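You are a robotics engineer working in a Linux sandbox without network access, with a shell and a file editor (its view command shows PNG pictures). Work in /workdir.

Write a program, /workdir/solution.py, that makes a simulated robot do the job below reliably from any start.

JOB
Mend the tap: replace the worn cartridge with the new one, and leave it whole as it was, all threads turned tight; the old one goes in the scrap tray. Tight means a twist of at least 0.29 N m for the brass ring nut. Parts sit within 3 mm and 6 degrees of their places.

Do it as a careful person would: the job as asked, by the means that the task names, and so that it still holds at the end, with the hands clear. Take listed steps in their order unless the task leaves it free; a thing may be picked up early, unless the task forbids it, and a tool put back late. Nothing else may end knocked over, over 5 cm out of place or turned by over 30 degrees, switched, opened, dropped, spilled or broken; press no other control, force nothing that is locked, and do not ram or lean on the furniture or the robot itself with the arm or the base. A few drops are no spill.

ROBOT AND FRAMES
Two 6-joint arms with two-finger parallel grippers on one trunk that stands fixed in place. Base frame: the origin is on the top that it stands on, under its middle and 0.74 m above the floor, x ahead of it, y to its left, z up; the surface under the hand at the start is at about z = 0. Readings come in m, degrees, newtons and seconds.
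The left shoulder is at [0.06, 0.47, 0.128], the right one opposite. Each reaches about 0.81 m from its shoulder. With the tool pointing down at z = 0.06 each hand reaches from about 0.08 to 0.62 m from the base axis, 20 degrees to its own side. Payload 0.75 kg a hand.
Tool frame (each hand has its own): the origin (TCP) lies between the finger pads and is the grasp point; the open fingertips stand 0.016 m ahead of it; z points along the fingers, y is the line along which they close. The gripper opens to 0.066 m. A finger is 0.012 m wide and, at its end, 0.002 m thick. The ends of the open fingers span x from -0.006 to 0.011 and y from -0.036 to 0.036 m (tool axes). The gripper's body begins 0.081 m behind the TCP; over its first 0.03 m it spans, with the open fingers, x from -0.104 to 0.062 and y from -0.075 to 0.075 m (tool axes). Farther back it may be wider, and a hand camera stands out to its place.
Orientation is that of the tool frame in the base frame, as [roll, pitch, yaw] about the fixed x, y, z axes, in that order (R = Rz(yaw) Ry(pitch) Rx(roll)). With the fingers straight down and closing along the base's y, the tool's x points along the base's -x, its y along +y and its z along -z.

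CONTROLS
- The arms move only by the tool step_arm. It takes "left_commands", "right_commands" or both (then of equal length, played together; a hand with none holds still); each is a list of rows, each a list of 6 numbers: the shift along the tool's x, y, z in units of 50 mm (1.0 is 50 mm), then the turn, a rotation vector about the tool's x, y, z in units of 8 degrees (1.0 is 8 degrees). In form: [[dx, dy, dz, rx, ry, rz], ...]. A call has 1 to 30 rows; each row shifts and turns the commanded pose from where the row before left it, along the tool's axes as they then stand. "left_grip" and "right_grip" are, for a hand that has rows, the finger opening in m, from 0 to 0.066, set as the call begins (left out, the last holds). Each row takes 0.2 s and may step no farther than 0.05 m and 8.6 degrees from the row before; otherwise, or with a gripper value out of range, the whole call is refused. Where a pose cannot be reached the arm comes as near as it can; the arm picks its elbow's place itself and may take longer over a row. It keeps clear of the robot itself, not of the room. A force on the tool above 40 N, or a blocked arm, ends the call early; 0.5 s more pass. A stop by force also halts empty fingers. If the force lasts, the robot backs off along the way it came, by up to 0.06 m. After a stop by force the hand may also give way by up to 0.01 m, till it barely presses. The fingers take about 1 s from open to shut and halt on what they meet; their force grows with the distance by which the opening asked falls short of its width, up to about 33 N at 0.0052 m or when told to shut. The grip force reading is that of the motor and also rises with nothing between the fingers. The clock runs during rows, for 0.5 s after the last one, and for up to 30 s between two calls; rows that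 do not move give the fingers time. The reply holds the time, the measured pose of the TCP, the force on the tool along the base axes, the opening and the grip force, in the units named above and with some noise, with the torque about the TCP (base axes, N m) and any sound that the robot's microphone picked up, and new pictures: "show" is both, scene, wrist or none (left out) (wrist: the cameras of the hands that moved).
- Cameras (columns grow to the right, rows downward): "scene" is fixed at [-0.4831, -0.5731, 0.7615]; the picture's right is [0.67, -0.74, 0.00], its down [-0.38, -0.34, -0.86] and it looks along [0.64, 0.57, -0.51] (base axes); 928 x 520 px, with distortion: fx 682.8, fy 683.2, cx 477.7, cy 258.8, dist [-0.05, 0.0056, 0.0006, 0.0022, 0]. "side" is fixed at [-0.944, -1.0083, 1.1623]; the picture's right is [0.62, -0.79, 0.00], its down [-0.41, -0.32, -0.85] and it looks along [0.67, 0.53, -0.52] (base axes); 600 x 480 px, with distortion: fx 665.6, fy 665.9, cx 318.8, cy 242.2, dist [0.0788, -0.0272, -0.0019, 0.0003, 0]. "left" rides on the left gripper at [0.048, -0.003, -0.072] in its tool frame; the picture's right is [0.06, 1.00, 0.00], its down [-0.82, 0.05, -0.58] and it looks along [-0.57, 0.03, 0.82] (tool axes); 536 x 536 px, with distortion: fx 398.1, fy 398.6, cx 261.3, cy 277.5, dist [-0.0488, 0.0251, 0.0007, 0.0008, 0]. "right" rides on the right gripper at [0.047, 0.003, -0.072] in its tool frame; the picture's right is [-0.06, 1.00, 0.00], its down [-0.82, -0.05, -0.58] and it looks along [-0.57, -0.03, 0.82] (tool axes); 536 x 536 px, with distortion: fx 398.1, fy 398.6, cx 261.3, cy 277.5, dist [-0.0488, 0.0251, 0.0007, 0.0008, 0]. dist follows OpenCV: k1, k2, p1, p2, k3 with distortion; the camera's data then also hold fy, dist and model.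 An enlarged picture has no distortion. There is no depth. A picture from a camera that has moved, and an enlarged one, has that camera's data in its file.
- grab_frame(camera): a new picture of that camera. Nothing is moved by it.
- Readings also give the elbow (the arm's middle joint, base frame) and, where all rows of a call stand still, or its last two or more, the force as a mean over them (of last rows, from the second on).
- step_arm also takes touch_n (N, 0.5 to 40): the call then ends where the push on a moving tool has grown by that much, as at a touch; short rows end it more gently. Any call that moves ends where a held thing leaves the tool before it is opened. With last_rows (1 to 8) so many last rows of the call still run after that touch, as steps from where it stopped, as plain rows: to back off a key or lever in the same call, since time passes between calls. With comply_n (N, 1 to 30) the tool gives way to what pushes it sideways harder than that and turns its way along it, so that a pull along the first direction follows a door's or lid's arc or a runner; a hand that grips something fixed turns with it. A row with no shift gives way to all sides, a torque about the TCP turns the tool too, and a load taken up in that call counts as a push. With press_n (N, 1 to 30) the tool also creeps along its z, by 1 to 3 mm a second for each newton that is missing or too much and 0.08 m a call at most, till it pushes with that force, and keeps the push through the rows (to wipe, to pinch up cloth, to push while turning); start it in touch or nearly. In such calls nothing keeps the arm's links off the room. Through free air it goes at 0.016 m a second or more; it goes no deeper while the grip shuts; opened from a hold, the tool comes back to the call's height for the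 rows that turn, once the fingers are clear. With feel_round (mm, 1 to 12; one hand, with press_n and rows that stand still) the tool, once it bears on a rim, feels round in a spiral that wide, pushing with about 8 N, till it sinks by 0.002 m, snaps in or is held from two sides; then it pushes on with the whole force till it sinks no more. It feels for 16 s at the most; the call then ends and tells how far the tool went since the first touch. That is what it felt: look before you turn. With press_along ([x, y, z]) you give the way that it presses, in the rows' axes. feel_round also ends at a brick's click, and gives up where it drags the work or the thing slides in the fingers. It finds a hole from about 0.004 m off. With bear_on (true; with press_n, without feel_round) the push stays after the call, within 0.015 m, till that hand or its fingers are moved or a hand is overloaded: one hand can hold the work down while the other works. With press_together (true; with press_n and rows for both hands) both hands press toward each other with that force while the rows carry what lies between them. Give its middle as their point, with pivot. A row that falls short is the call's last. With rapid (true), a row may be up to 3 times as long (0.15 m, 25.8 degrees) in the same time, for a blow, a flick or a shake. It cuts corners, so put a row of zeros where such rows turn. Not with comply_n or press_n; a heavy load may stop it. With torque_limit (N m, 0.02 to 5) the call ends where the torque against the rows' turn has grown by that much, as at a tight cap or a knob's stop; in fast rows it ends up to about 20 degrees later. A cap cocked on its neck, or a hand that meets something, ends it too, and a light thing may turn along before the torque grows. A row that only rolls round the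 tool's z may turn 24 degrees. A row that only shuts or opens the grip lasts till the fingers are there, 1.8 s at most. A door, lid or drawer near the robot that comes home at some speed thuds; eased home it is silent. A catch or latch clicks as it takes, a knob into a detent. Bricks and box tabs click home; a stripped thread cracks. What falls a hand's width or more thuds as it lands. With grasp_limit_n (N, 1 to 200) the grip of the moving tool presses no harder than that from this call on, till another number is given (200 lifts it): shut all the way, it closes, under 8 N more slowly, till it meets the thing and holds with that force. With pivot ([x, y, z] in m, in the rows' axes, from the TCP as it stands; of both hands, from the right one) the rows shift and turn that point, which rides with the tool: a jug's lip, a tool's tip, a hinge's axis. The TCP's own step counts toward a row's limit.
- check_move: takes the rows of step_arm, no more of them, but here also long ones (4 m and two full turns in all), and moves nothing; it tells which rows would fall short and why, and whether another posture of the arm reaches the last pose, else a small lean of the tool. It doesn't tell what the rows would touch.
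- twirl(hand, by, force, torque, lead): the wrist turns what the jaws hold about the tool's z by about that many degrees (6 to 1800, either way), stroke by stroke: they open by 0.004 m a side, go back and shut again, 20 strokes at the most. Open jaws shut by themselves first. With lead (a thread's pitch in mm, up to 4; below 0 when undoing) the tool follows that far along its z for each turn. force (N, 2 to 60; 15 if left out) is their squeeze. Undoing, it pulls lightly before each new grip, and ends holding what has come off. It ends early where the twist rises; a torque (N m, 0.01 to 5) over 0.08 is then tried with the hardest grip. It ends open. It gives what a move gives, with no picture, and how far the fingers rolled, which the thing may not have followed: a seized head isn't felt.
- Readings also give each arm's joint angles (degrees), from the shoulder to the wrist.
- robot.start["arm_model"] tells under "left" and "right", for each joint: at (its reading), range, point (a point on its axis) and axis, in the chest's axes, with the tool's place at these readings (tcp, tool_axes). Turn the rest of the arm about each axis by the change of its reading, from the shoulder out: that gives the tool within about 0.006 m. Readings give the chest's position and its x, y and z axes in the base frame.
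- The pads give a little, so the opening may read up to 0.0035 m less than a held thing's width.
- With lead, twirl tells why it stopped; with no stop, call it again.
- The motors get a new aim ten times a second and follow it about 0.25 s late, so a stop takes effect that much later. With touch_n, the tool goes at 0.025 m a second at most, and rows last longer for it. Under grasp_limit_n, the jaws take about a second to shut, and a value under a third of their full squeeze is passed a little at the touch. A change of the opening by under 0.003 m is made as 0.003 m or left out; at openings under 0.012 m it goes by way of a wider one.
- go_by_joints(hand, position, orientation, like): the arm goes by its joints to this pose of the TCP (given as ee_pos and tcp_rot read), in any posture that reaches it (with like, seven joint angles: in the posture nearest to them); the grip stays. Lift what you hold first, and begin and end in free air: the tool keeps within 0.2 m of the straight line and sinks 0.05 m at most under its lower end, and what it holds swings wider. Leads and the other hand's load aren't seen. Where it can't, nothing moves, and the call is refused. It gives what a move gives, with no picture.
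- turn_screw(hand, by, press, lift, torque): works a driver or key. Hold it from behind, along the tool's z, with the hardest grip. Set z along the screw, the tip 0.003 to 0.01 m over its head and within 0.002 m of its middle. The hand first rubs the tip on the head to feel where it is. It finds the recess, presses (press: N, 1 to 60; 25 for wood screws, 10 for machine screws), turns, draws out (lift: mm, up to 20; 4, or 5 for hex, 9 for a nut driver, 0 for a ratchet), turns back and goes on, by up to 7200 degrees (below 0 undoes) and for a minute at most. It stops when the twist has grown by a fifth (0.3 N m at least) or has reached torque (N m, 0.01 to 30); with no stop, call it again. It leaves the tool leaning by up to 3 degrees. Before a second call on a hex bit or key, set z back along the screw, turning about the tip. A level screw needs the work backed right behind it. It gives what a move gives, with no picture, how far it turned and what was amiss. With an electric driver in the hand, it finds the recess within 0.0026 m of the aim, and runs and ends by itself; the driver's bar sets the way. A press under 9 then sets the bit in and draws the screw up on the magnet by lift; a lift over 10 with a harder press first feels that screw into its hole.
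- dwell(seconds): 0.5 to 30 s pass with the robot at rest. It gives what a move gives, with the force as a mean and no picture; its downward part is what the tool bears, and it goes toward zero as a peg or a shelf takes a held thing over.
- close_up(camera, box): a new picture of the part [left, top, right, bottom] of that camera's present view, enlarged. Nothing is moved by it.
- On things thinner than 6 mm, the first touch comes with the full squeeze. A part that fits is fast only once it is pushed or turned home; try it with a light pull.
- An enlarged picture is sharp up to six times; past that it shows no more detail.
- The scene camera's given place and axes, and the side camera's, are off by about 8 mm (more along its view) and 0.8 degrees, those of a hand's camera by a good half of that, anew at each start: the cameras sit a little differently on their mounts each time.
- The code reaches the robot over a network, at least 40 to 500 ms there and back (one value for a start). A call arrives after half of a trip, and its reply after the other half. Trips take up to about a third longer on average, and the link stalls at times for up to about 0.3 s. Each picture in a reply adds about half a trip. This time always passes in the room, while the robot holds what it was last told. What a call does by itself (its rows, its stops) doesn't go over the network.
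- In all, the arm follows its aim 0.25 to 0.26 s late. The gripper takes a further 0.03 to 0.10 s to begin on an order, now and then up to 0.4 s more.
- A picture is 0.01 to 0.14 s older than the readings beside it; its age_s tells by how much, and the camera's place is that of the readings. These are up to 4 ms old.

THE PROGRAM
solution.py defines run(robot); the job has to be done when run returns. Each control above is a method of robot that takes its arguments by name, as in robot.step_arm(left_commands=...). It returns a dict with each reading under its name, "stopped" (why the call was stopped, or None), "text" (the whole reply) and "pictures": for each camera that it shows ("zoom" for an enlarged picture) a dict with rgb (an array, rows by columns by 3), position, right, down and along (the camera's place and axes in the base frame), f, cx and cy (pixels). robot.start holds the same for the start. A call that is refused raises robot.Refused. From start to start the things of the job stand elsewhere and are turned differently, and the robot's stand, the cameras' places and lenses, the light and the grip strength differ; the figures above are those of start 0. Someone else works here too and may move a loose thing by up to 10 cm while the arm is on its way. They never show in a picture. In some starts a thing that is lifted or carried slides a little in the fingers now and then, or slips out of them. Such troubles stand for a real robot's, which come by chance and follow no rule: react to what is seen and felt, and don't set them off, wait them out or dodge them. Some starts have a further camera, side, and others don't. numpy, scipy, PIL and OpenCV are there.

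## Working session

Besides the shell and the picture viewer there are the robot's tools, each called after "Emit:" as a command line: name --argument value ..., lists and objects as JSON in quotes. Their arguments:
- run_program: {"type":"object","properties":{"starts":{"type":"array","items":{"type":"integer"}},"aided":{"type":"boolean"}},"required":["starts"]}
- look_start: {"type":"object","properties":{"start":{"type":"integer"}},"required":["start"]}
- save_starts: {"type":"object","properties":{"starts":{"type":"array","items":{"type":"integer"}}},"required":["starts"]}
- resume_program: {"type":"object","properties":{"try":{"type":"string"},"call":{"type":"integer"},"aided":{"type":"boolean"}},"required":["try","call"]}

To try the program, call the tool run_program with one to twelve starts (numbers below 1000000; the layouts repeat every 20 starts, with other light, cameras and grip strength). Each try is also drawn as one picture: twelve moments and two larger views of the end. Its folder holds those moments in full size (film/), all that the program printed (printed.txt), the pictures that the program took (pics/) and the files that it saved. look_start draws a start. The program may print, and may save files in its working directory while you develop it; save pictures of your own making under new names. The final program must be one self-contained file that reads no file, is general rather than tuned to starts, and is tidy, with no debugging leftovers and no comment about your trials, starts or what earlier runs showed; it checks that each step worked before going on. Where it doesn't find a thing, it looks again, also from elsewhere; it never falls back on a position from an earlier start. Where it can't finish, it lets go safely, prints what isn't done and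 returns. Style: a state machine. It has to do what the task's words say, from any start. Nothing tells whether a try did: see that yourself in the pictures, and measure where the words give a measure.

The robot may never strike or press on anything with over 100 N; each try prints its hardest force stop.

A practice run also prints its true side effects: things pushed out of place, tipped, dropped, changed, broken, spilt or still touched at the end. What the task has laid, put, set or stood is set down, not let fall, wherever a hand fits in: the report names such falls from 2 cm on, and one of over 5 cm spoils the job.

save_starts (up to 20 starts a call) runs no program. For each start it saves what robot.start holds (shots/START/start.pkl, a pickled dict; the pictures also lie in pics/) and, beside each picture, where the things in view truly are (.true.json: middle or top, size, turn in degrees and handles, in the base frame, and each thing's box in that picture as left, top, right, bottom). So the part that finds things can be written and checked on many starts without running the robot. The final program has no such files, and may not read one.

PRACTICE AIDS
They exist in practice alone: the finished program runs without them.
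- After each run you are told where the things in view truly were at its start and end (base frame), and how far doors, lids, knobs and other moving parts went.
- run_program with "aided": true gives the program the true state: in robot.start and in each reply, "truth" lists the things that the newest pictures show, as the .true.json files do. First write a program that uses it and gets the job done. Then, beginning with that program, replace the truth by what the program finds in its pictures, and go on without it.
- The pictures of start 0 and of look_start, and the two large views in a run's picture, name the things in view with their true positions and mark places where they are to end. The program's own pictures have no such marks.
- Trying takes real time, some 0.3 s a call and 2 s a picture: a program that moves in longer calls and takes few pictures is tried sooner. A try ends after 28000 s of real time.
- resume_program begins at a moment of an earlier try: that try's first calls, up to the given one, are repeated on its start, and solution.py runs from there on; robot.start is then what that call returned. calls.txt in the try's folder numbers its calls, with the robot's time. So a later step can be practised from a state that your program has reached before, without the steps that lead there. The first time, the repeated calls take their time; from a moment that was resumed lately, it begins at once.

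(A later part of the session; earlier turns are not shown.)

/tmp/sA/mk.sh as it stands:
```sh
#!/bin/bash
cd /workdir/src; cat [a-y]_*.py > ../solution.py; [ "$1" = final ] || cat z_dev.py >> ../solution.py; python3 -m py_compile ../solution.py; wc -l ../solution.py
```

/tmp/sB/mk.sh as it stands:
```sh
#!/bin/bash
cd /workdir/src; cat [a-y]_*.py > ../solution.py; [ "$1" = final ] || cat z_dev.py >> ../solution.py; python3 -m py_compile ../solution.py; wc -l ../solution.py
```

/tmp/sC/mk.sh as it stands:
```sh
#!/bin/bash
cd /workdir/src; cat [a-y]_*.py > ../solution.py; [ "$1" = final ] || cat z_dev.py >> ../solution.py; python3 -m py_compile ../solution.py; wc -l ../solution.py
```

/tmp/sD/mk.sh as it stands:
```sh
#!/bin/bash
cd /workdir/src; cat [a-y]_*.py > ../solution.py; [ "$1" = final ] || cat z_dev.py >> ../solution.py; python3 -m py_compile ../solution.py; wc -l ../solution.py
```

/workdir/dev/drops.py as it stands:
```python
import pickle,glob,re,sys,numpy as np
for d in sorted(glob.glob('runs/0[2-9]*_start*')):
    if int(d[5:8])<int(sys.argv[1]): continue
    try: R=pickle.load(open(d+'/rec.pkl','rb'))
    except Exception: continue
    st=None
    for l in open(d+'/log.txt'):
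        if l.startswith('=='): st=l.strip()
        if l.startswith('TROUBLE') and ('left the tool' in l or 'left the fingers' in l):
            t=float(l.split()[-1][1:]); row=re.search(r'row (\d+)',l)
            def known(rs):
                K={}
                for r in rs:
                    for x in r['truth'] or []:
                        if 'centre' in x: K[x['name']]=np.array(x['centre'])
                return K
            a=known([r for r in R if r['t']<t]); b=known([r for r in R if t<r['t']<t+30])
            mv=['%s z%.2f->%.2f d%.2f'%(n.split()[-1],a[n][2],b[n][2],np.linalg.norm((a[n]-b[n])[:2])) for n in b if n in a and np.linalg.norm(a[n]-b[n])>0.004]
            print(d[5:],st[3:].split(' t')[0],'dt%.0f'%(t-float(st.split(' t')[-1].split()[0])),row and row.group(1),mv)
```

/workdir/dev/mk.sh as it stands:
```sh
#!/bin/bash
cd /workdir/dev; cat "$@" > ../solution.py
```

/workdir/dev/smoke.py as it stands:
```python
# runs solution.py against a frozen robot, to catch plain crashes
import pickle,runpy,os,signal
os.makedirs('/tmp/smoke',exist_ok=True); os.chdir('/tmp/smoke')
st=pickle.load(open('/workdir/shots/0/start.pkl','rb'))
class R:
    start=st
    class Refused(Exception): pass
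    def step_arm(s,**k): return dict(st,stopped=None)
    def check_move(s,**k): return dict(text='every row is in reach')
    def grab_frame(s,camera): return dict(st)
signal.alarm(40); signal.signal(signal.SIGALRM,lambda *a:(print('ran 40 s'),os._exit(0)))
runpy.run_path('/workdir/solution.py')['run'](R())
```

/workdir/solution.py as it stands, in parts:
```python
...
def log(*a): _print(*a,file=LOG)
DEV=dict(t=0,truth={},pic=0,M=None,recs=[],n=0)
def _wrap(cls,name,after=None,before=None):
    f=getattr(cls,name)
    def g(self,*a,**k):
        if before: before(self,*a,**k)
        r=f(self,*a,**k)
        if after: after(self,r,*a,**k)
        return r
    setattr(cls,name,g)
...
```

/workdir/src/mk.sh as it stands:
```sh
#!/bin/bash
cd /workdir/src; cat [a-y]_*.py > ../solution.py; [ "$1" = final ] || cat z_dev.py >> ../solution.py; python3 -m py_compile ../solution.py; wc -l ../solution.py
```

```bash
cd /workdir; python3 dev/verdict.py 47 | cut -c1-150; for f in runs/047*/log.txt; do echo $f $(grep -c CHECK $f) short:$(grep -c "CHECK.*short" $f) oor:$(grep -c "out of reach" $f) $(grep "LEVER YAW" $f | awk '{print $3}'); done; python3 dev/drops.py 47 | cut -c1-140; grep -h "out of reach" runs/047*/log.txt | cut -c1-200 | head -5; for k in 336 65; do grep -v "^      step\|^    spin\|fit#\|    share\|^    travel\|^    settle\|^    grip\|^    push\|held#\|part#\|strays\|CHECK" runs/047_start$k/log.txt | sed -n '/== take_off/,$p' | cut -c1-130 | grep -A8 "TROUBLE [a-z]" | head -50; done
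```

```text
047_start227 z 4 82 103 123 100 140 160 | twist 0.51-0.01(4) | inspect 0.72 0.55 0.87 0.64 0.51 | put n1 r1 w1 d1 l1! b1 | Fmax 29 home 2
047_start316 z 4 82 103 123 100 140 160 | twist 0.52-0.02(4) | inspect 0.78 0.66 0.88 0.62 0.58 | put n1 r1 w1 d1 l2! b1 | Fmax 29 home 2
047_start336 z 4 82 103 123 100 140 160 | twist 0.55-0.01(8) | inspect 0.76 0.63 0.84 0.91 0.85 | put n1 r1 w1 d1 l3! b1 | Fmax 33 home 2
047_start63 z 4 82 103 123 100 140 160 | twist 0.55-0.04(6) | inspect 0.72 0.62 0.88 0.72 0.57 | put n1 r1 w1 d1 l1 b1 | Fmax 31 home 1
047_start65 z 4 82 103 123 100 140 160 | twist 0.55-0.03(7) | inspect 0.79 0.65 0.86 0.92 0.55 | put n1 r1 w1 d1 l1! b1 | Fmax 30 home 2
047_start66 z 4 82 103 123 100 140 160 | twist 0.59-0.04(5) | inspect 0.74 0.62 0.82 0.87 0.60 | put n1 r1 w1 d1 l2! b1 | Fmax 33 home 2
047_start90 z 4 82 103 123 100 140 160 | twist 0.52-0.04(6) | inspect 0.73 0.53 0.80 0.61 0.72 | put n1 r1 w1 d1! l1 b1 | Fmax 36 home 2
runs/047_start227/log.txt 6 short:0 oor:0 0.0 0.0
runs/047_start316/log.txt 12 short:0 oor:0 0.0 0.0
runs/047_start336/log.txt 40 short:2 oor:0 0.0 0.0
runs/047_start63/log.txt 0 short:0 oor:0 0.0 0.0
runs/047_start65/log.txt 6 short:0 oor:0 0.0 0.0
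runs/047_start66/log.txt 6 short:0 oor:0 0.0 0.0
runs/047_start90/log.txt 19 short:1 oor:0 0.0 0.0
047_start336 unscrew ring nut dt139 7 ['nut z0.11->0.12 d0.00']
047_start336 lay_down ring nut dt3 4 ['nut z0.18->0.12 d0.00']
047_start336 lay_down worn cartridge dt4 9 ['cartridge z0.04->0.04 d0.01', 'cartridge z0.06->0.02 d0.10']
047_start65 take_off lever dt23 5 ['lever z0.16->0.16 d0.06']
047_start65 pick_up lever dt46 5 ['lever z0.16->0.02 d0.09']
TROUBLE unscrew: the left arm was stopped: stopped in row 7 (left hand): the held thing left the tool; the commanded pose is now t
== recover ring nut t479 cpu29
== find ring nut t486 cpu29
  MADE OUT [59, 60, 61] 118 0.64 [ 70.2 147.2 115. ] tilt 0 cpu 5 [([0.07, 0.15, 0.117], 0)]
== pick_up ring nut t579 cpu36
  WAY left grip 0 lean 0 (x-0.00 y+0.00) from tilt 0 cpu39
== lay_down ring nut t618 cpu40
  PLACE left [210.  599.8  20.7] lean 0 (x+0.00 y+0.00) tilt 0 cpu40
    ! t621 stopped in row 4 (left hand): the held thing left the tool; the commanded pose is now the measured one ['stopped in row
--
TROUBLE lay_down: the left arm was stopped: stopped in row 4 (left hand): the held thing left the tool; the commanded pose is now 
== recover ring nut t621 cpu40
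== find ring nut t623 cpu40
  MADE OUT [78, 79, 80] 118 0.68 [ 70.6 146.4 116. ] tilt 0 cpu 5 [([0.07, 0.15, 0.117], 0)]
== pick_up ring nut t701 cpu47
  WAY left grip 0 lean 0 (x-0.00 y+0.00) from tilt 0 cpu50
== lay_down ring nut t739 cpu51
  PLACE left [209.9 599.9  20.7] lean 0 (x-0.00 y+0.00) tilt 0 cpu51
== take_off worn cartridge t772 cpu52
--
TROUBLE lay_down: the right arm was stopped: stopped in row 9 (right hand): the held thing left the tool; the commanded pose is no
== recover worn cartridge t855 cpu54
== find worn cartridge t862 cpu54
  MADE OUT [93, 94, 95] 46 0.79 [130.7 -17.7  18.5] tilt 90 cpu 2 [([0.131, -0.016, 0.018], 90)]
== pick_up worn cartridge t875 cpu56
  WAY right grip 59 lean 0 (x+0.00 y+0.00) from tilt 90 cpu57
== find worn cartridge t883 cpu57
  MADE OUT [98, 99, 100] 46 0.80 [130.8 -16.1  17.5] tilt 90 cpu 2 [([0.131, -0.016, 0.018], 90)]
== pick_up worn cartridge t895 cpu60
TROUBLE take_off: the left arm was stopped: stopped in row 5 (left hand): the held thing left the tool; the commanded pose is now 
== recover lever t295 cpu32
== find lever t302 cpu32
  MADE OUT [44, 45, 46] 180 0.27 [247.9  89.1   3.2] tilt 176 cpu 8 [([0.285, 0.117, 0.158], 0)]
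  MADE OUT [47, 48, 49] 180 0.39 [325.2 117.4  13.2] tilt 90 cpu 7 [([0.288, 0.118, 0.158], 0)]
  MADE OUT [62, 63] 180 0.30 [ 176.4 -640.7   24.7] tilt 90 cpu 5 [([0.288, 0.118, 0.158], 0)]
  MADE OUT [65, 66, 67] 810 0.86 [284.2 124.9 156.5] tilt 0 cpu 12 [([0.288, 0.118, 0.158], 0)]
== pick_up lever t467 cpu69
  WAY left grip 0 lean 0 (x-0.00 y+0.00) from tilt 0 cpu69
--
TROUBLE pick_up: the left arm was stopped: stopped in row 5 (left hand): the held thing left the tool; the commanded pose is now t
== recover lever t513 cpu70
== find lever t520 cpu70
  MADE OUT [71, 72, 73] 180 0.65 [232.5  37.2  18.2] tilt 90 cpu 8 [([0.243, 0.042, 0.019], 90)]
== take_off dome t541 cpu78
    ! t576 None ['heard: pop']
== lay_down dome t584 cpu79
  PLACE left [289.4 319.9  32.7] lean 1 (x-0.01 y+0.00) tilt 0 cpu79
== lay_down dome t591 cpu80
```

```bash
cd /workdir; cp -r src keep/src_047; md5sum solution.py
```

```text
e25958c548159d9f1ceb81b5e2cf4ea5  solution.py
```

Emit:
run_program --starts '[340,346,347,350,352,356,358]' --aided true

```text
start 340: the program ran to its end; ended at 1206 s after 769 calls; force stops 0; side effects: none; picture: runs/048_start340/film.png
truly, at the start (base frame, m): new cartridge middle [0.138, 0.089, 0.038], turned 42.0 degrees; chrome dome middle [0.27, 0.15, 0.12], turned -90.0 degrees; tap lever middle [0.233, 0.15, 0.157], turned -90.0 degrees; red index button middle [0.27, 0.15, 0.168], turned -90.0 degrees; scrap tray top [0.293, -0.181, 0.004], turned -101.0 degrees; tap leaflet middle [0.479, 0.342, 0.133], turned -95.0 degrees; scrap tray middle [0.293, -0.181, 0.015], turned -101.0 degrees
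truly, at the end (base frame, m): new cartridge middle [0.27, 0.15, 0.12], turned 89.0 degrees; chrome dome middle [0.27, 0.15, 0.12], turned -93.0 degrees; tap lever middle [0.233, 0.15, 0.157], turned -91.0 degrees; red index button middle [0.27, 0.15, 0.168], turned -73.0 degrees; worn cartridge middle [0.291, -0.183, 0.042], turned -134.0 degrees; scrap tray top [0.293, -0.181, 0.004], turned -101.0 degrees; tap leaflet middle [0.479, 0.342, 0.133], turned -95.0 degrees; scrap tray middle [0.293, -0.181, 0.015], turned -101.0 degrees
The ring nut is tight at 0.55 N m.
The tap is mended and the worn cartridge is in the scrap tray.

start 346: the program ran to its end; ended at 1100 s after 727 calls; force stops 0; side effects: none; picture: runs/048_start346/film.png
truly, at the start (base frame, m): new cartridge middle [0.239, -0.045, 0.038], turned -59.0 degrees; chrome dome middle [0.27, 0.15, 0.12], turned -90.0 degrees; tap lever middle [0.233, 0.15, 0.157], turned -90.0 degrees; red index button middle [0.27, 0.15, 0.168], turned -90.0 degrees; scrap tray top [0.198, -0.177, 0.004], turned -121.0 degrees; tap leaflet middle [0.479, 0.378, 0.133], turned -70.0 degrees; scrap tray middle [0.198, -0.177, 0.015], turned -121.0 degrees
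truly, at the end (base frame, m): new cartridge middle [0.27, 0.15, 0.12], turned -53.0 degrees; chrome dome middle [0.27, 0.15, 0.12], turned -91.0 degrees; tap lever middle [0.233, 0.149, 0.157], turned -88.0 degrees; red index button middle [0.27, 0.15, 0.168], turned -93.0 degrees; worn cartridge middle [0.197, -0.179, 0.042], turned -91.0 degrees; scrap tray top [0.198, -0.177, 0.004], turned -121.0 degrees; tap leaflet middle [0.479, 0.378, 0.133], turned -70.0 degrees; scrap tray middle [0.198, -0.177, 0.015], turned -121.0 degrees
The ring nut is tight at 0.53 N m.
The tap is mended and the worn cartridge is in the scrap tray.

start 347: the program ran to its end; ended at 1246 s after 726 calls; force stops 0; side effects: none; picture: runs/048_start347/film.png
truly, at the start (base frame, m): new cartridge middle [0.264, -0.049, 0.038], turned 7.0 degrees; chrome dome middle [0.27, 0.15, 0.12], turned -90.0 degrees; tap lever middle [0.233, 0.15, 0.157], turned -90.0 degrees; red index button middle [0.27, 0.15, 0.168], turned -90.0 degrees; tap leaflet middle [0.55, 0.36, 0.133], turned -74.0 degrees
truly, at the end (base frame, m): new cartridge middle [0.27, 0.15, 0.12], turned 169.0 degrees; chrome dome middle [0.27, 0.15, 0.12], turned -73.0 degrees; tap lever middle [0.233, 0.15, 0.157], turned -90.0 degrees; red index button middle [0.27, 0.15, 0.168], turned -94.0 degrees; worn cartridge middle [0.119, -0.165, 0.042], turned -105.0 degrees; scrap tray top [0.118, -0.162, 0.004], turned -105.0 degrees; tap leaflet middle [0.55, 0.36, 0.133], turned -74.0 degrees
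The ring nut is tight at 0.58 N m.
The tap is mended and the worn cartridge is in the scrap tray.

start 350: the program ran to its end; ended at 1416 s after 838 calls; force stops 0; side effects: none; picture: runs/048_start350/film.png
truly, at the start (base frame, m): new cartridge middle [0.101, -0.023, 0.038], turned 1.0 degrees; chrome dome middle [0.07, 0.15, 0.12], turned -90.0 degrees; tap lever middle [0.033, 0.15, 0.157], turned -90.0 degrees; red index button middle [0.07, 0.15, 0.168], turned -90.0 degrees; scrap tray top [0.119, -0.186, 0.004], turned -54.0 degrees; tap leaflet middle [0.29, 0.335, 0.133], turned -101.0 degrees
truly, at the end (base frame, m): new cartridge middle [0.07, 0.15, 0.12], turned -45.0 degrees; chrome dome middle [0.07, 0.15, 0.12], turned 133.0 degrees; tap lever middle [0.033, 0.15, 0.157], turned -90.0 degrees; red index button middle [0.07, 0.15, 0.168], turned -111.0 degrees; worn cartridge middle [0.117, -0.187, 0.042], turned 14.0 degrees; scrap tray top [0.119, -0.186, 0.004], turned -54.0 degrees; tap leaflet middle [0.29, 0.335, 0.133], turned -101.0 degrees
The ring nut is tight at 0.53 N m.
The tap is mended and the worn cartridge is in the scrap tray.

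start 352: the program ran to its end; ended at 1134 s after 709 calls; force stops 0; side effects: none; picture: runs/048_start352/film.png
truly, at the start (base frame, m): new cartridge middle [0.398, 0.043, 0.038], turned -171.0 degrees; chrome dome middle [0.27, 0.15, 0.12], turned -90.0 degrees; tap lever middle [0.233, 0.15, 0.157], turned -90.0 degrees; red index button middle [0.27, 0.15, 0.168], turned -90.0 degrees; scrap tray top [0.12, -0.144, 0.004], turned -63.0 degrees; tap leaflet middle [0.534, 0.315, 0.133], turned -85.0 degrees
truly, at the end (base frame, m): new cartridge middle [0.27, 0.15, 0.12], turned 174.0 degrees; chrome dome middle [0.27, 0.15, 0.12], turned -92.0 degrees; tap lever middle [0.233, 0.15, 0.157], turned -90.0 degrees; red index button middle [0.27, 0.15, 0.168], turned -91.0 degrees; worn cartridge middle [0.121, -0.146, 0.042], turned -104.0 degrees; scrap tray top [0.12, -0.144, 0.004], turned -63.0 degrees; tap leaflet middle [0.534, 0.315, 0.133], turned -85.0 degrees
The ring nut is tight at 0.49 N m.
The tap is mended and the worn cartridge is in the scrap tray.

start 356: the program ran to its end; ended at 1223 s after 757 calls; force stops 0; side effects: none; picture: runs/048_start356/film.png
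truly, at the start (base frame, m): new cartridge middle [0.088, 0.007, 0.038], turned 142.0 degrees; chrome dome middle [0.07, 0.15, 0.12], turned -90.0 degrees; tap lever middle [0.033, 0.15, 0.157], turned -90.0 degrees; red index button middle [0.07, 0.15, 0.168], turned -90.0 degrees; scrap tray top [0.12, -0.144, 0.004], turned -83.0 degrees; tap leaflet middle [0.311, 0.277, 0.133], turned -80.0 degrees
truly, at the end (base frame, m): new cartridge middle [0.07, 0.151, 0.12], turned 48.0 degrees; chrome dome middle [0.07, 0.15, 0.12], turned -3.0 degrees; tap lever middle [0.033, 0.15, 0.157], turned -90.0 degrees; red index button middle [0.07, 0.15, 0.168], turned -78.0 degrees; worn cartridge middle [0.118, -0.145, 0.042], turned -98.0 degrees; scrap tray top [0.12, -0.144, 0.004], turned -83.0 degrees; tap leaflet middle [0.311, 0.277, 0.133], turned -80.0 degrees
The ring nut is tight at 0.58 N m.
The tap is mended and the worn cartridge is in the scrap tray.

start 358: the program ran to its end; ended at 1205 s after 744 calls; force stops 0; side effects: none; picture: runs/048_start358/film.png
truly, at the start (base frame, m): new cartridge middle [0.133, -0.033, 0.038], turned 149.0 degrees; chrome dome middle [0.22, 0.05, 0.12], turned -90.0 degrees; tap lever middle [0.183, 0.05, 0.157], turned -90.0 degrees; red index button middle [0.22, 0.05, 0.168], turned -90.0 degrees; scrap tray top [0.183, -0.265, 0.004], turned -82.0 degrees; scrap tray middle [0.183, -0.265, 0.015], turned -82.0 degrees; tap leaflet middle [0.526, 0.266, 0.133], turned -102.0 degrees
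truly, at the end (base frame, m): new cartridge middle [0.22, 0.05, 0.12], turned 147.0 degrees; chrome dome middle [0.22, 0.05, 0.12], turned -88.0 degrees; tap lever middle [0.183, 0.05, 0.157], turned -90.0 degrees; red index button middle [0.22, 0.05, 0.168], turned -90.0 degrees; worn cartridge middle [0.183, -0.264, 0.042], turned 47.0 degrees; scrap tray top [0.183, -0.265, 0.004], turned -82.0 degrees; tap leaflet middle [0.526, 0.266, 0.133], turned -102.0 degrees; scrap tray middle [0.183, -0.265, 0.015], turned -82.0 degrees
The ring nut is tight at 0.49 N m.
The tap is mended and the worn cartridge is in the scrap tray.
```

```bash
cd /workdir; cat >> solution.py <<'E'

def _redo(s,r):
    if not DEV.get('redone'): DEV['redone']=True; s.faulty=s.lever; log('  FORCED REDO')
_wrap(Mender,'review',_redo)
E
python3 dev/smoke.py
```

```text
(no output)
```

Emit:
run_program --starts '[316,336,65,66,222,89,75]' --aided true

```text
start 316: the program ran to its end; ended at 2753 s after 1320 calls; force stops 0; side effects: none; picture: runs/049_start316/film.png
truly, at the start (base frame, m): new cartridge middle [0.088, 0.007, 0.038], turned 142.0 degrees; chrome dome middle [0.07, 0.15, 0.12], turned -90.0 degrees; tap lever middle [0.033, 0.15, 0.157], turned -90.0 degrees; red index button middle [0.07, 0.15, 0.168], turned -90.0 degrees; scrap tray top [0.12, -0.144, 0.004], turned -83.0 degrees; tap leaflet middle [0.311, 0.277, 0.133], turned -80.0 degrees
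truly, at the end (base frame, m): new cartridge middle [0.07, 0.15, 0.12], turned 62.0 degrees; chrome dome middle [0.07, 0.15, 0.12], turned 176.0 degrees; tap lever middle [0.033, 0.15, 0.157], turned -90.0 degrees; red index button middle [0.07, 0.15, 0.168], turned -77.0 degrees; worn cartridge middle [0.12, -0.146, 0.042], turned -111.0 degrees; scrap tray top [0.12, -0.144, 0.004], turned -83.0 degrees; tap leaflet middle [0.311, 0.277, 0.133], turned -80.0 degrees
lay_down: the left arm was stopped: stopped in row 20 (left hand): the held thing left the tool; the commanded pose is now the measured one
find: the lever is not found
The ring nut is tight at 0.48 N m.
The tap is mended and the worn cartridge is in the scrap tray.

start 336: the program ran to its end; ended at 1466 s after 883 calls; force stops 0; side effects: none; picture: runs/049_start336/film.png
truly, at the start (base frame, m): new cartridge middle [0.088, 0.007, 0.038], turned 142.0 degrees; chrome dome middle [0.07, 0.15, 0.12], turned -90.0 degrees; tap lever middle [0.033, 0.15, 0.157], turned -90.0 degrees; red index button middle [0.07, 0.15, 0.168], turned -90.0 degrees; tap leaflet middle [0.311, 0.277, 0.133], turned -80.0 degrees
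truly, at the end (base frame, m): new cartridge middle [0.07, 0.15, 0.12], turned 53.0 degrees; chrome dome middle [0.07, 0.15, 0.12], turned -108.0 degrees; tap lever middle [0.033, 0.15, 0.157], turned -90.0 degrees; red index button middle [0.07, 0.15, 0.168], turned -91.0 degrees; worn cartridge middle [0.118, -0.148, 0.042], turned -110.0 degrees; tap leaflet middle [0.311, 0.277, 0.133], turned -80.0 degrees
The ring nut is tight at 0.50 N m.
The tap is mended and the worn cartridge is in the scrap tray.

start 65: the program ran to its end; ended at 5487 s after 2065 calls; force stops 1, the hardest at 57 N; side effects: hk lever is still touched; picture: runs/049_start65/film.png
truly, at the start (base frame, m): new cartridge middle [0.134, 0.126, 0.038], turned -129.0 degrees; chrome dome middle [0.27, 0.15, 0.12], turned -90.0 degrees; tap lever middle [0.233, 0.15, 0.157], turned -90.0 degrees; red index button middle [0.27, 0.15, 0.168], turned -90.0 degrees; scrap tray top [0.342, -0.087, 0.004], turned -85.0 degrees; tap leaflet middle [0.467, 0.474, 0.133], turned -96.0 degrees
truly, at the end (base frame, m): new cartridge middle [0.27, 0.15, 0.12], turned -37.0 degrees; chrome dome middle [0.27, 0.15, 0.12], turned -155.0 degrees; tap lever middle [0.182, 0.397, 0.054], turned 28.0 degrees; red index button middle [0.098, 0.307, 0.008], turned -135.0 degrees; worn cartridge middle [0.339, -0.088, 0.042], turned -119.0 degrees; scrap tray top [0.342, -0.087, 0.004], turned -85.0 degrees; tap leaflet middle [0.467, 0.474, 0.133], turned -96.0 degrees
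pick_up: the left arm was stopped: stopped in row 4 (left hand): the force on the tool passed its limit at 57 N (the readings are from after the stop); the commanded pose is now the measured one
The ring nut is tight at 0.49 N m.
lay_down: the left arm was stopped: stopped in row 29 (left hand): the held thing left the tool; the commanded pose is now the measured one
find: the lever is not found
pick_up: the hands cannot get at the lever
find: the lever is not found
find: the lever is not found
find: the lever is not found
Not done: the lever is not on the tap; the button is not on the tap.

start 66: the program ran to its end; ended at 2049 s after 1205 calls; force stops 0; side effects: none; picture: runs/049_start66/film.png
truly, at the start (base frame, m): new cartridge middle [0.239, -0.045, 0.038], turned -59.0 degrees; chrome dome middle [0.27, 0.15, 0.12], turned -90.0 degrees; tap lever middle [0.233, 0.15, 0.157], turned -90.0 degrees; red index button middle [0.27, 0.15, 0.168], turned -90.0 degrees; scrap tray top [0.198, -0.177, 0.004], turned -121.0 degrees; tap leaflet middle [0.479, 0.378, 0.133], turned -70.0 degrees; scrap tray middle [0.198, -0.177, 0.015], turned -121.0 degrees
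truly, at the end (base frame, m): new cartridge middle [0.27, 0.15, 0.12], turned -46.0 degrees; chrome dome middle [0.27, 0.15, 0.12], turned -93.0 degrees; tap lever middle [0.233, 0.151, 0.157], turned -92.0 degrees; red index button middle [0.27, 0.15, 0.168], turned -91.0 degrees; worn cartridge middle [0.197, -0.178, 0.042], turned -135.0 degrees; scrap tray top [0.198, -0.176, 0.004], turned -121.0 degrees; tap leaflet middle [0.479, 0.378, 0.133], turned -70.0 degrees; scrap tray middle [0.198, -0.176, 0.015], turned -121.0 degrees
lay_down: the left arm was stopped: stopped in row 5 (left hand): the held thing left the tool; the commanded pose is now the measured one
pick_up: the left arm was stopped: stopped in row 6 (left hand): the held thing left the tool; the commanded pose is now the measured one
The ring nut is tight at 0.53 N m.
The tap is mended and the worn cartridge is in the scrap tray.

start 222: the program ran to its end; ended at 1774 s after 1217 calls; force stops 0; side effects: none; picture: runs/049_start222/film.png
truly, at the start (base frame, m): new cartridge middle [0.397, -0.054, 0.038], turned -160.0 degrees; chrome dome middle [0.27, 0.05, 0.12], turned -90.0 degrees; tap lever middle [0.233, 0.05, 0.157], turned -90.0 degrees; red index button middle [0.27, 0.05, 0.168], turned -90.0 degrees; scrap tray top [0.163, -0.151, 0.004], turned -65.0 degrees; scrap tray middle [0.163, -0.151, 0.015], turned -65.0 degrees; tap leaflet middle [0.449, 0.35, 0.133], turned -98.0 degrees
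truly, at the end (base frame, m): chrome dome middle [0.27, 0.05, 0.12], turned -93.0 degrees; tap lever middle [0.233, 0.05, 0.157], turned -90.0 degrees; red index button middle [0.27, 0.05, 0.168], turned 133.0 degrees; worn cartridge middle [0.164, -0.153, 0.042], turned -139.0 degrees; scrap tray top [0.163, -0.151, 0.004], turned -65.0 degrees; tap leaflet middle [0.449, 0.35, 0.133], turned -98.0 degrees
lay_down: the left arm was stopped: stopped in row 9 (left hand): the held thing left the tool; the commanded pose is now the measured one
lay_down: the left arm was stopped: stopped in row 4 (left hand): the held thing left the tool; the commanded pose is now the measured one
The ring nut is tight at 0.53 N m.
pick_up: the left arm was stopped: stopped in row 3 (left hand): the held thing left the tool; the commanded pose is now the measured one
The tap is mended and the worn cartridge is in the scrap tray.

start 89: the program ran to its end; ended at 1656 s after 1037 calls; force stops 0; side effects: none; picture: runs/049_start89/film.png
truly, at the start (base frame, m): new cartridge middle [0.291, 0.032, 0.038], turned -125.0 degrees; chrome dome middle [0.27, 0.15, 0.12], turned -90.0 degrees; tap lever middle [0.233, 0.15, 0.157], turned -90.0 degrees; red index button middle [0.27, 0.15, 0.168], turned -90.0 degrees; scrap tray top [0.124, -0.134, 0.004], turned -78.0 degrees; tap leaflet middle [0.453, 0.411, 0.133], turned -89.0 degrees
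truly, at the end (base frame, m): new cartridge middle [0.27, 0.15, 0.12], turned -114.0 degrees; chrome dome middle [0.27, 0.15, 0.12], turned -119.0 degrees; tap lever middle [0.233, 0.15, 0.157], turned -90.0 degrees; red index button middle [0.27, 0.15, 0.168], turned -96.0 degrees; worn cartridge middle [0.123, -0.134, 0.042], turned -105.0 degrees; scrap tray top [0.124, -0.133, 0.004], turned -78.0 degrees; tap leaflet middle [0.453, 0.411, 0.133], turned -89.0 degrees
The ring nut is tight at 0.50 N m.
The tap is mended and the worn cartridge is in the scrap tray.

start 75: the program ran to its end; ended at 1929 s after 1070 calls; force stops 0; side effects: none; picture: runs/049_start75/film.png
truly, at the start (base frame, m): new cartridge middle [0.453, 0.035, 0.038], turned 141.0 degrees; chrome dome middle [0.32, 0.1, 0.12], turned -90.0 degrees; tap lever middle [0.283, 0.1, 0.157], turned -90.0 degrees; red index button middle [0.32, 0.1, 0.168], turned -90.0 degrees; scrap tray top [0.307, -0.134, 0.004], turned -70.0 degrees; scrap tray middle [0.307, -0.134, 0.015], turned -70.0 degrees; tap leaflet middle [0.454, 0.386, 0.133], turned -74.0 degrees
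truly, at the end (base frame, m): new cartridge middle [0.32, 0.1, 0.12], turned -27.0 degrees; chrome dome middle [0.32, 0.1, 0.12], turned 61.0 degrees; tap lever middle [0.283, 0.101, 0.157], turned -92.0 degrees; red index button middle [0.32, 0.1, 0.168], turned -5.0 degrees; worn cartridge middle [0.303, -0.136, 0.042], turned -120.0 degrees; scrap tray top [0.307, -0.134, 0.004], turned -70.0 degrees; tap leaflet middle [0.454, 0.386, 0.133], turned -74.0 degrees
lay_down: the left arm was stopped: stopped in row 24 (left hand): the held thing left the tool; the commanded pose is now the measured one
The ring nut is tight at 0.54 N m.
The tap is mended and the worn cartridge is in the scrap tray.
```

```bash
cd /workdir; src/mk.sh >/dev/null; f=runs/049_start65/log.txt; grep -v "^      step\|^    spin\|fit#\|    share\|CHECK" $f | cut -c1-190 | grep -B22 -A22 "TROUBLE pick_up: the left arm was stopped"; echo ......; grep -v "^      step\|^    spin\|fit#\|    share\|CHECK\|travel" $f | cut -c1-170 | sed -n '/FORCED REDO/,$p' | grep -v "strays#.*\[\]" | sed -n '14,62p'
```

```text
== take_stock  t127 cpu14
    find_leaflet (array([470. , 466.6]), -94, np.float64(0.4))
    travel right [  56.8 -256.3  250.5] tilt[-0.4 -0.1] hd54 t137
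    find_tray (np.float64(0.99), array([340.8, -91.1]), 93)
    travel right [-101.9  -85.6  160.2] tilt[ 1.1 10. ] hd138 t144
    travel right [-141.8 -101.6  148.7] tilt[1.5 9.2] hd83 t148
    travel right [-182.9  -75.1  159.8] tilt[ 1.2 10.1] hd29 t151
  MADE OUT [29, 30, 31] 46 0.87 [137.  122.6  36.5] tilt 0 cpu 2 [([0.134, 0.126, 0.038], 0)]
    travel right [  33.2 -612.5  331.7] tilt[0.4 0.9] hd1 t162
    travel left [ -1.8  -1.7 259.4] tilt[0.5 0.4] hd-138 t168
  LEVER YAW 0.0 [([0.233, 0.15, 0.157], 0.14, -90.0, 0)]
  lever yaw 0.0 errors [array([-0.2,  0.6, -1. ,  2.2, -1. ,  0.8, -0. ,  0.2, -0.1]), array([-0.5, -0.7,  0.3,  0. ,  0.9, -3.4,  0.1, -0.1,  0.5])]
  WAY left grip 0 lean 0 (x-0.00 y+0.00) from tilt 0 cpu26
== pick_up new cartridge t168 cpu26
  WAY left grip 0 lean 0 (x-0.00 y+0.00) from tilt 0 cpu28
    travel left [-136.2  -21.6  122.6] tilt[0.2 0.2] hd-145 t177
    part#33 0.75 d [-2.2 -2.1  1.3] [0.  0.  0.2] at [-137.5  -25.3    0.3] tilt[0. 0.] hd35 tilt 0 [([0.134, 0.126, 0.038], 0.0, -129.0, 0)]
    settle [-137.6  -24.4  105. ] tilt[0.1 0.3] hd-145 miss [-0.2  0.9 -0.3]
    part#34 0.78 d [-0.  -0.3  0.1] [-0.  -0.   0.3] at [-137.5  -25.6    0.5] tilt[0. 0.] hd35 tilt 0 [([0.134, 0.126, 0.038], 0.0, -129.0, 0)]
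    settle [-137.6  -24.4  105. ] tilt[0.1 0.3] hd-145 miss [-0.1  1.2 -0.4]
    ! t182 stopped in row 4 (left hand): the force on the tool passed its limit at 57 N (the readings are from after the stop); the commanded pose is now the measured one ['stopped in row 4 
    FORGET [ 0.1  0.2 -1.3  0.5  3.1 -2.2] [ 78.2   3.4 110.6  -2.8  64.7 -66.4]
TROUBLE pick_up: the left arm was stopped: stopped in row 4 (left hand): the force on the tool passed its limit at 57 N (the readings are from after the stop); the commanded pose is now the 
== recover new cartridge t182 cpu29
    grip 66 -> 66.0 0.1
== find new cartridge t187 cpu29
    travel left [-183.7   -6.4  164.3] tilt[-0.1  0.1] hd-22 t194
    travel left [-153.6   47.1  153.1] tilt[ 2.3 -9.1] hd-77 t198
    travel left [-119.8   81.8  129. ] tilt[  6.7 -27.7] hd-128 t203
  MADE OUT [35, 36, 37] 46 0.81 [134.7 120.1  37.5] tilt 0 cpu 2 [([0.134, 0.126, 0.038], 0)]
  WAY left grip 3 lean 6 (x+0.10 y+0.00) from tilt 0 cpu34
== pick_up new cartridge t203 cpu34
  WAY left grip 3 lean 6 (x+0.10 y+0.00) from tilt 0 cpu37
    travel left [-150.4  -28.2  124.6] tilt[5.1 0.5] hd-172 t215
    part#38 0.90 d [-0.3  0.3  0.5] [-0.   0.   0.4] at [-137.7  -25.3    0.5] tilt[-0. -0.] hd99 tilt 0 [([0.134, 0.126, 0.038], 0.0, -129.0, 0)]
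    settle [-148.9  -26.8  105.2] tilt[5.6 0.7] hd-171 miss [0.4 0.3 0.3]
    part#39 0.88 d [-0.1 -0.3 -0. ] [-0.   0.   0.6] at [-137.9  -25.6    0.5] tilt[ 0. -0.] hd99 tilt 0 [([0.134, 0.126, 0.038], 0.0, -129.0, 0)]
    settle [-150.   -27.1  104.9] tilt[5.7 1.2] hd-171 miss [-0.6  0.5 -0.1]
    settle [-144.3  -26.5   53.2] tilt[5.9 1.1] hd-170 miss [-0.3  0.1  0.2]
    settle [-141.8  -25.9   33.1] tilt[5.9 1. ] hd-170 miss [ 0.1  0.4 -0. ]
    grip 0 -> 33.7 32.6
    held#40 0.60  d [-1.   0.1  0.8] [-0.  -0.7 -0.4] tilt 1 [([0.133, 0.127, 0.065], 0.027, -129.0, 1)]
== lay_down new cartridge t238 cpu38
  PLACE left [221.  263.6  33.6] lean 7 (x+0.12 y-0.00) tilt 0 cpu38
    ! t246 None ['heard: pop']
......
    settle [-173.   154.3   44.8] tilt[ 0.1 -0.3] hd-104 miss [ 0.5 -1.   1.2]
    push to 6.6 (4,) left 20.6 [-173.3  155.1   27.2] tilt[-0.1  0.2] hd-105 F 24.6 held [-173.5  153.9    0.6] tilt[ 0.1 -0.1] hd76
    grip 42 -> 42.2 0.1
    part#97 0.99 d [0.2 1.4 1.7] [-0.   0.   0.6] at [-173.3  155.6    2.3] tilt[ 0. -0.] hd76 tilt 0 [([0.098, 0.307, 0.008], 0.0, -135.0, 0)]
== take_off lever t1374 cpu57
    settle [  0.9  -0.3 183.2] tilt[ 0.2 -0.2] hd180 miss [ 0.9 -0.3  0.2]
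    settle [  0.    0.  162.9] tilt[0.1 0. ] hd-180 miss [ 0.   0.  -0.1]
    grip 0 -> 47.5 33.1
    ! t1392 None ['heard: pop']
    push to 171.3 (25,) left -0.9 [ -0.2  -0.1 172.2] tilt[0. 0.] hd-180 F -3.8 held [ -0.   -0.1 149. ] tilt[-0. -0.] hd0
    held#98 0.81  d [-0.5  0.1  0.6] [0.  0.1 0.3] tilt 0 [([0.233, 0.15, 0.187], 0.17, -90.0, 0)]
== lay_down lever t1399 cpu57
  PLACE left [228.  342.5  23.8] lean 0 (x-0.00 y+0.00) tilt 0 cpu58
    ! t1407 stopped in row 29 (left hand): the held thing left the tool; the commanded pose is now the measured one ['heard: thud', 'stopped in row 29 (left hand): the he
    FORGET [  18.1   27.9  -49.5   -0.2   20.3 -132.5] [ 39.  -23.6 138.9  -2.2  65.9   8.5]
TROUBLE lay_down: the left arm was stopped: stopped in row 29 (left hand): the held thing left the tool; the commanded pose is now the measured one t1407
== recover lever t1407 cpu58
    grip 0 -> 0.0 23.3
    grip 22 -> 22.1 0.1
== find lever t1414 cpu58
    strays#99 [array([183.5, 368.7])]
  MADE OUT [100, 101] 180 0.26 [171.3 394.9   3.2] tilt 90 cpu 5 [([0.168, 0.382, 0.058], 115)]
    strays#109 [array([-112.2,  335.3]), array([190.1, 427.5]), array([-218.7,  563.1])]
    strays#108 [array([193.9, 383.5])]
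    strays#106 [array([ 247.8, -608.6]), array([ 466.5, -612.8])]
    strays#105 [array([-113.5, -326.4]), array([ -76.5, -675.6]), array([-248.1, -714.7])]
    strays#111 [array([-806.2,   98.2])]
    strays#113 [array([ 158.8, -606.7])]
  MADE OUT [114, 115] 180 0.32 [ 147.4 -630.5   34.2] tilt 90 cpu 5 [([0.168, 0.382, 0.057], 116)]
  MADE OUT [117, 118, 119] 810 0.30 [240.1 119.3 142.2] tilt 3 cpu 12 [([0.168, 0.382, 0.057], 116)]
  MADE OUT [120, 121, 122] 180 0.38 [ 297.6 -107.4   29.2] tilt 90 cpu 10 [([0.168, 0.382, 0.057], 116)]
  MADE OUT [123, 124, 125] 180 0.38 [288.5 144.5 140.2] tilt 176 cpu 6 [([0.168, 0.382, 0.057], 116)]
  MADE OUT [126, 127, 128] 180 0.27 [260.6  93.8  12. ] tilt 0 cpu 7 [([0.168, 0.382, 0.057], 116)]
  MADE OUT [129, 130, 131] 180 0.24 [221.6 148.7  53.5] tilt 0 cpu 7 [([0.168, 0.382, 0.057], 116)]
  MADE OUT [132, 133, 134] 180 0.26 [323.5 153.9  15.2] tilt 90 cpu 7 [([0.168, 0.382, 0.057], 116)]
  MADE OUT [135, 136, 137] 180 0.37 [318.8 139.1  16.7] tilt 90 cpu 7 [([0.168, 0.382, 0.057], 116)]
  MADE OUT [138, 139] 180 0.41 [165.4 418.1  21.2] tilt 104 cpu 8 [([0.168, 0.382, 0.057], 116)]
  MADE OUT [140, 141] 180 0.33 [ 111.6 -630.3   37.2] tilt 94 cpu 8 [([0.168, 0.382, 0.057], 116)]
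    strays#142 [array([193.5, 375.8]), array([750.7, 384.7])]
    strays#143 [array([193.5, 373.4])]
    strays#145 [array([190.8, 381. ]), array([162.3, 581.9])]
    strays#148 [array([ 148.9, -603.6]), array([ 160.9, -556.1]), array([ 380.2, -619.1])]
  MADE OUT [149, 150] 180 0.27 [ 124.3 -570.8   25.2] tilt 176 cpu 5 [([0.168, 0.382, 0.057], 116)]
  MADE OUT [151, 152, 153] 180 0.28 [ 406.7 -641.1    4.7] tilt 90 cpu 8 [([0.168, 0.382, 0.057], 116)]
    strays#154 [array([-104.7,   28.7]), array([-113.6,  328.8]), array([191.6, 418.2]), array([-227.7,  572.7])]
    strays#155 [array([-108.5,  206.5]), array([193.4, 422.4]), array([-495.8, 1588.4])]
    strays#156 [array([-107.7, -145.8]), array([-102.8,  337.1]), array([196.5, 387. ])]
    strays#157 [array([-93.3, 347.6]), array([-148.2,  832.7]), array([-374.4, 1356.6])]
    strays#158 [array([-108.2, -350.3]), array([ 285.3, -935.7])]
```

```bash
cd /workdir; f=runs/049_start316/log.txt; grep -v "^      step\|^    spin\|fit#\|    share\|CHECK\|travel" $f | cut -c1-150 | sed -n '/TROUBLE lay_down/,/== take_off dome/p' | grep -v "strays#.*\[\]" | head -70
```

```text
TROUBLE lay_down: the left arm was stopped: stopped in row 20 (left hand): the held thing left the tool; the commanded pose is now the measured one t2
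== recover lever t241 cpu24
    grip 0 -> 0.0 25.6
    grip 22 -> 22.0 0.1
== find lever t248 cpu24
    strays#37 [array([-60.8, 311.3]), array([-307.1,  310.9])]
  MADE OUT [38, 39] 180 0.27 [-46.8 337.9   8. ] tilt 0 cpu 5 [([-0.05, 0.35, 0.035], 152)]
    strays#47 [array([-62.7, 322.2])]
    strays#46 [array([219.9, 182.4])]
    strays#44 [array([ 371.6, -617.4])]
    strays#43 [array([ -78.6, -252.9]), array([ 523.6, -558.6]), array([-193.3, -633.3])]
    strays#48 [array([-57.4, 338.5]), array([-442.5,  367. ])]
  MADE OUT [49, 50] 180 0.38 [-50.4 331.7  18.2] tilt 176 cpu 5 [([-0.05, 0.351, 0.035], 152)]
    strays#51 [array([ 283.6, -539.2])]
    strays#53 [array([-68.4, 335. ])]
  MADE OUT [55, 56, 57] 810 0.30 [ 59.5 112.8 146. ] tilt 9 cpu 11 [([-0.05, 0.351, 0.035], 152)]
  MADE OUT [58, 59, 60] 180 0.39 [  74.1 -166.6   27.7] tilt 90 cpu 10 [([-0.05, 0.351, 0.035], 152)]
  MADE OUT [61, 62, 63] 180 0.32 [ 53.8 154.7 141. ] tilt 0 cpu 5 [([-0.051, 0.351, 0.035], 152)]
  MADE OUT [64, 65, 66] 180 0.23 [51.5 92.9 16.7] tilt 176 cpu 7 [([-0.051, 0.351, 0.035], 152)]
  MADE OUT [67, 68, 69] 180 0.37 [ 74.1 200.   17.2] tilt 90 cpu 7 [([-0.051, 0.351, 0.035], 152)]
  MADE OUT [70, 71, 72] 180 0.28 [126.3 156.4  15.2] tilt 90 cpu 7 [([-0.051, 0.351, 0.035], 152)]
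  MADE OUT [73, 74, 75] 180 0.25 [ 88.3 195.4  12.7] tilt 176 cpu 7 [([-0.051, 0.351, 0.035], 152)]
  MADE OUT [76, 77] 180 0.36 [-53.8 333.9  19. ] tilt 14 cpu 8 [([-0.051, 0.351, 0.035], 152)]
  MADE OUT [78, 79] 180 0.38 [-54.4 334.3  20. ] tilt 11 cpu 8 [([-0.051, 0.351, 0.035], 152)]
    strays#81 [array([841.3, -97.9]), array([ 365.4, -539.5])]
    strays#82 [array([ 150.4, -979.3]), array([  170.3, -1252.6]), array([  120.4, -1354.9])]
    strays#84 [array([ 546. , -409.1]), array([ 152.2, -990.2]), array([  121.4, -1382.5]), array([  169.8, -1302.5]), array([   78., -1746.])]
    strays#86 [array([ 172.8, -612. ]), array([ 311.9, -619.3])]
  MADE OUT [87, 88, 89] 180 0.26 [ 343.3 -640.2   14.7] tilt 90 cpu 7 [([-0.051, 0.351, 0.035], 152)]
  MADE OUT [90, 91] 180 0.27 [ 168.1 -643.2   12.7] tilt 176 cpu 5 [([-0.051, 0.351, 0.035], 152)]
    strays#92 [array([-62.9, 320.9])]
    strays#93 [array([-43.7, 345.5])]
    strays#94 [array([-137.8,  263.7]), array([-67. , 333.8])]
    strays#95 [array([ -209.7, -1213. ]), array([ -607.5, -2530.3])]
    strays#98 [array([ 552.3, -312. ])]
    strays#100 [array([ 487.4, -548.7])]
    strays#102 [array([ 343.2, -619. ])]
  MADE OUT [103, 104, 105] 180 0.27 [ 333.7 -639.4    4.7] tilt 90 cpu 8 [([-0.052, 0.351, 0.035], 152)]
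    strays#106 [array([ -22.7, -280. ])]
    strays#107 [array([-67.8, 329.2])]
    strays#108 [array([-60.7, 330.1]), array([-290.4, 1008.7]), array([-398.5,  921.1])]
    strays#110 [array([-53.6, 334.5])]
    strays#111 [array([-173.8, -659.6]), array([-135.9, -608.9]), array([ -84.4, -572.3])]
  MADE OUT [112, 113] 180 0.26 [ -54.8 -543.     5.2] tilt 176 cpu 5 [([-0.052, 0.351, 0.035], 152)]
  MADE OUT [114, 115, 116] 180 0.23 [-133.4 -561.6    6.7] tilt 176 cpu 8 [([-0.052, 0.351, 0.035], 152)]
  MADE OUT [117, 118, 119] 180 0.23 [-159.4 -642.     4.2] tilt 176 cpu 8 [([-0.052, 0.351, 0.035], 152)]
TROUBLE find: the lever is not found t940
== recover lever t940 cpu159
    grip 66 -> 66.0 0.1
== find lever t953 cpu159
    strays#120 [array([-64.7, 312.4]), array([-306.7,  309.3])]
  MADE OUT [121, 122] 180 0.35 [-54.2 332.4  17.7] tilt 176 cpu 5 [([-0.052, 0.351, 0.035], 152)]
    strays#130 [array([-221.6,  350. ]), array([-67.5, 325.5])]
    strays#128 [array([ 439.1, -547.9])]
    strays#127 [array([ 372.8, -617.7])]
    strays#126 [array([ -74.2, -243.9]), array([ 526.2, -568.8])]
    strays#131 [array([-329.,  499.])]
    strays#132 [array([-60.4, 339.6]), array([-439.8,  428. ])]
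  MADE OUT [133, 134] 180 0.35 [-52.  332.7  17.2] tilt 176 cpu 5 [([-0.053, 0.351, 0.035], 152)]
    strays#135 [array([ 268.2, -585.6])]
    strays#137 [array([-73.3, 333.3])]
  MADE OUT [138, 139, 140] 810 0.30 [ 41.6 137.5 146. ] tilt 11 cpu 12 [([-0.053, 0.351, 0.035], 152)]
  MADE OUT [141, 142, 143] 180 0.40 [  74.1 -164.8   27.7] tilt 90 cpu 10 [([-0.053, 0.352, 0.035], 152)]
  MADE OUT [144, 145, 146] 180 0.30 [ 65.3 152.1 166.7] tilt 90 cpu 6 [([-0.053, 0.352, 0.035], 152)]
  MADE OUT [147, 148, 149] 180 0.23 [51.4 91.3 14.7] tilt 176 cpu 7 [([-0.053, 0.352, 0.035], 152)]
  MADE OUT [150, 151, 152] 180 0.36 [ 75.5 200.   17.2] tilt 90 cpu 7 [([-0.053, 0.352, 0.035], 152)]
  MADE OUT [153, 154, 155] 180 0.27 [127.7 157.8  15.2] tilt 90 cpu 7 [([-0.053, 0.352, 0.035], 152)]
  MADE OUT [156, 157, 158] 180 0.38 [117.9 135.2  16.7] tilt 90 cpu 7 [([-0.053, 0.352, 0.035], 152)]
  MADE OUT [159, 160] 180 0.64 [-56.4 336.9  22.7] tilt 153 cpu 8 [([-0.053, 0.352, 0.035], 152)]
== take_off dome t1279 cpu237
```

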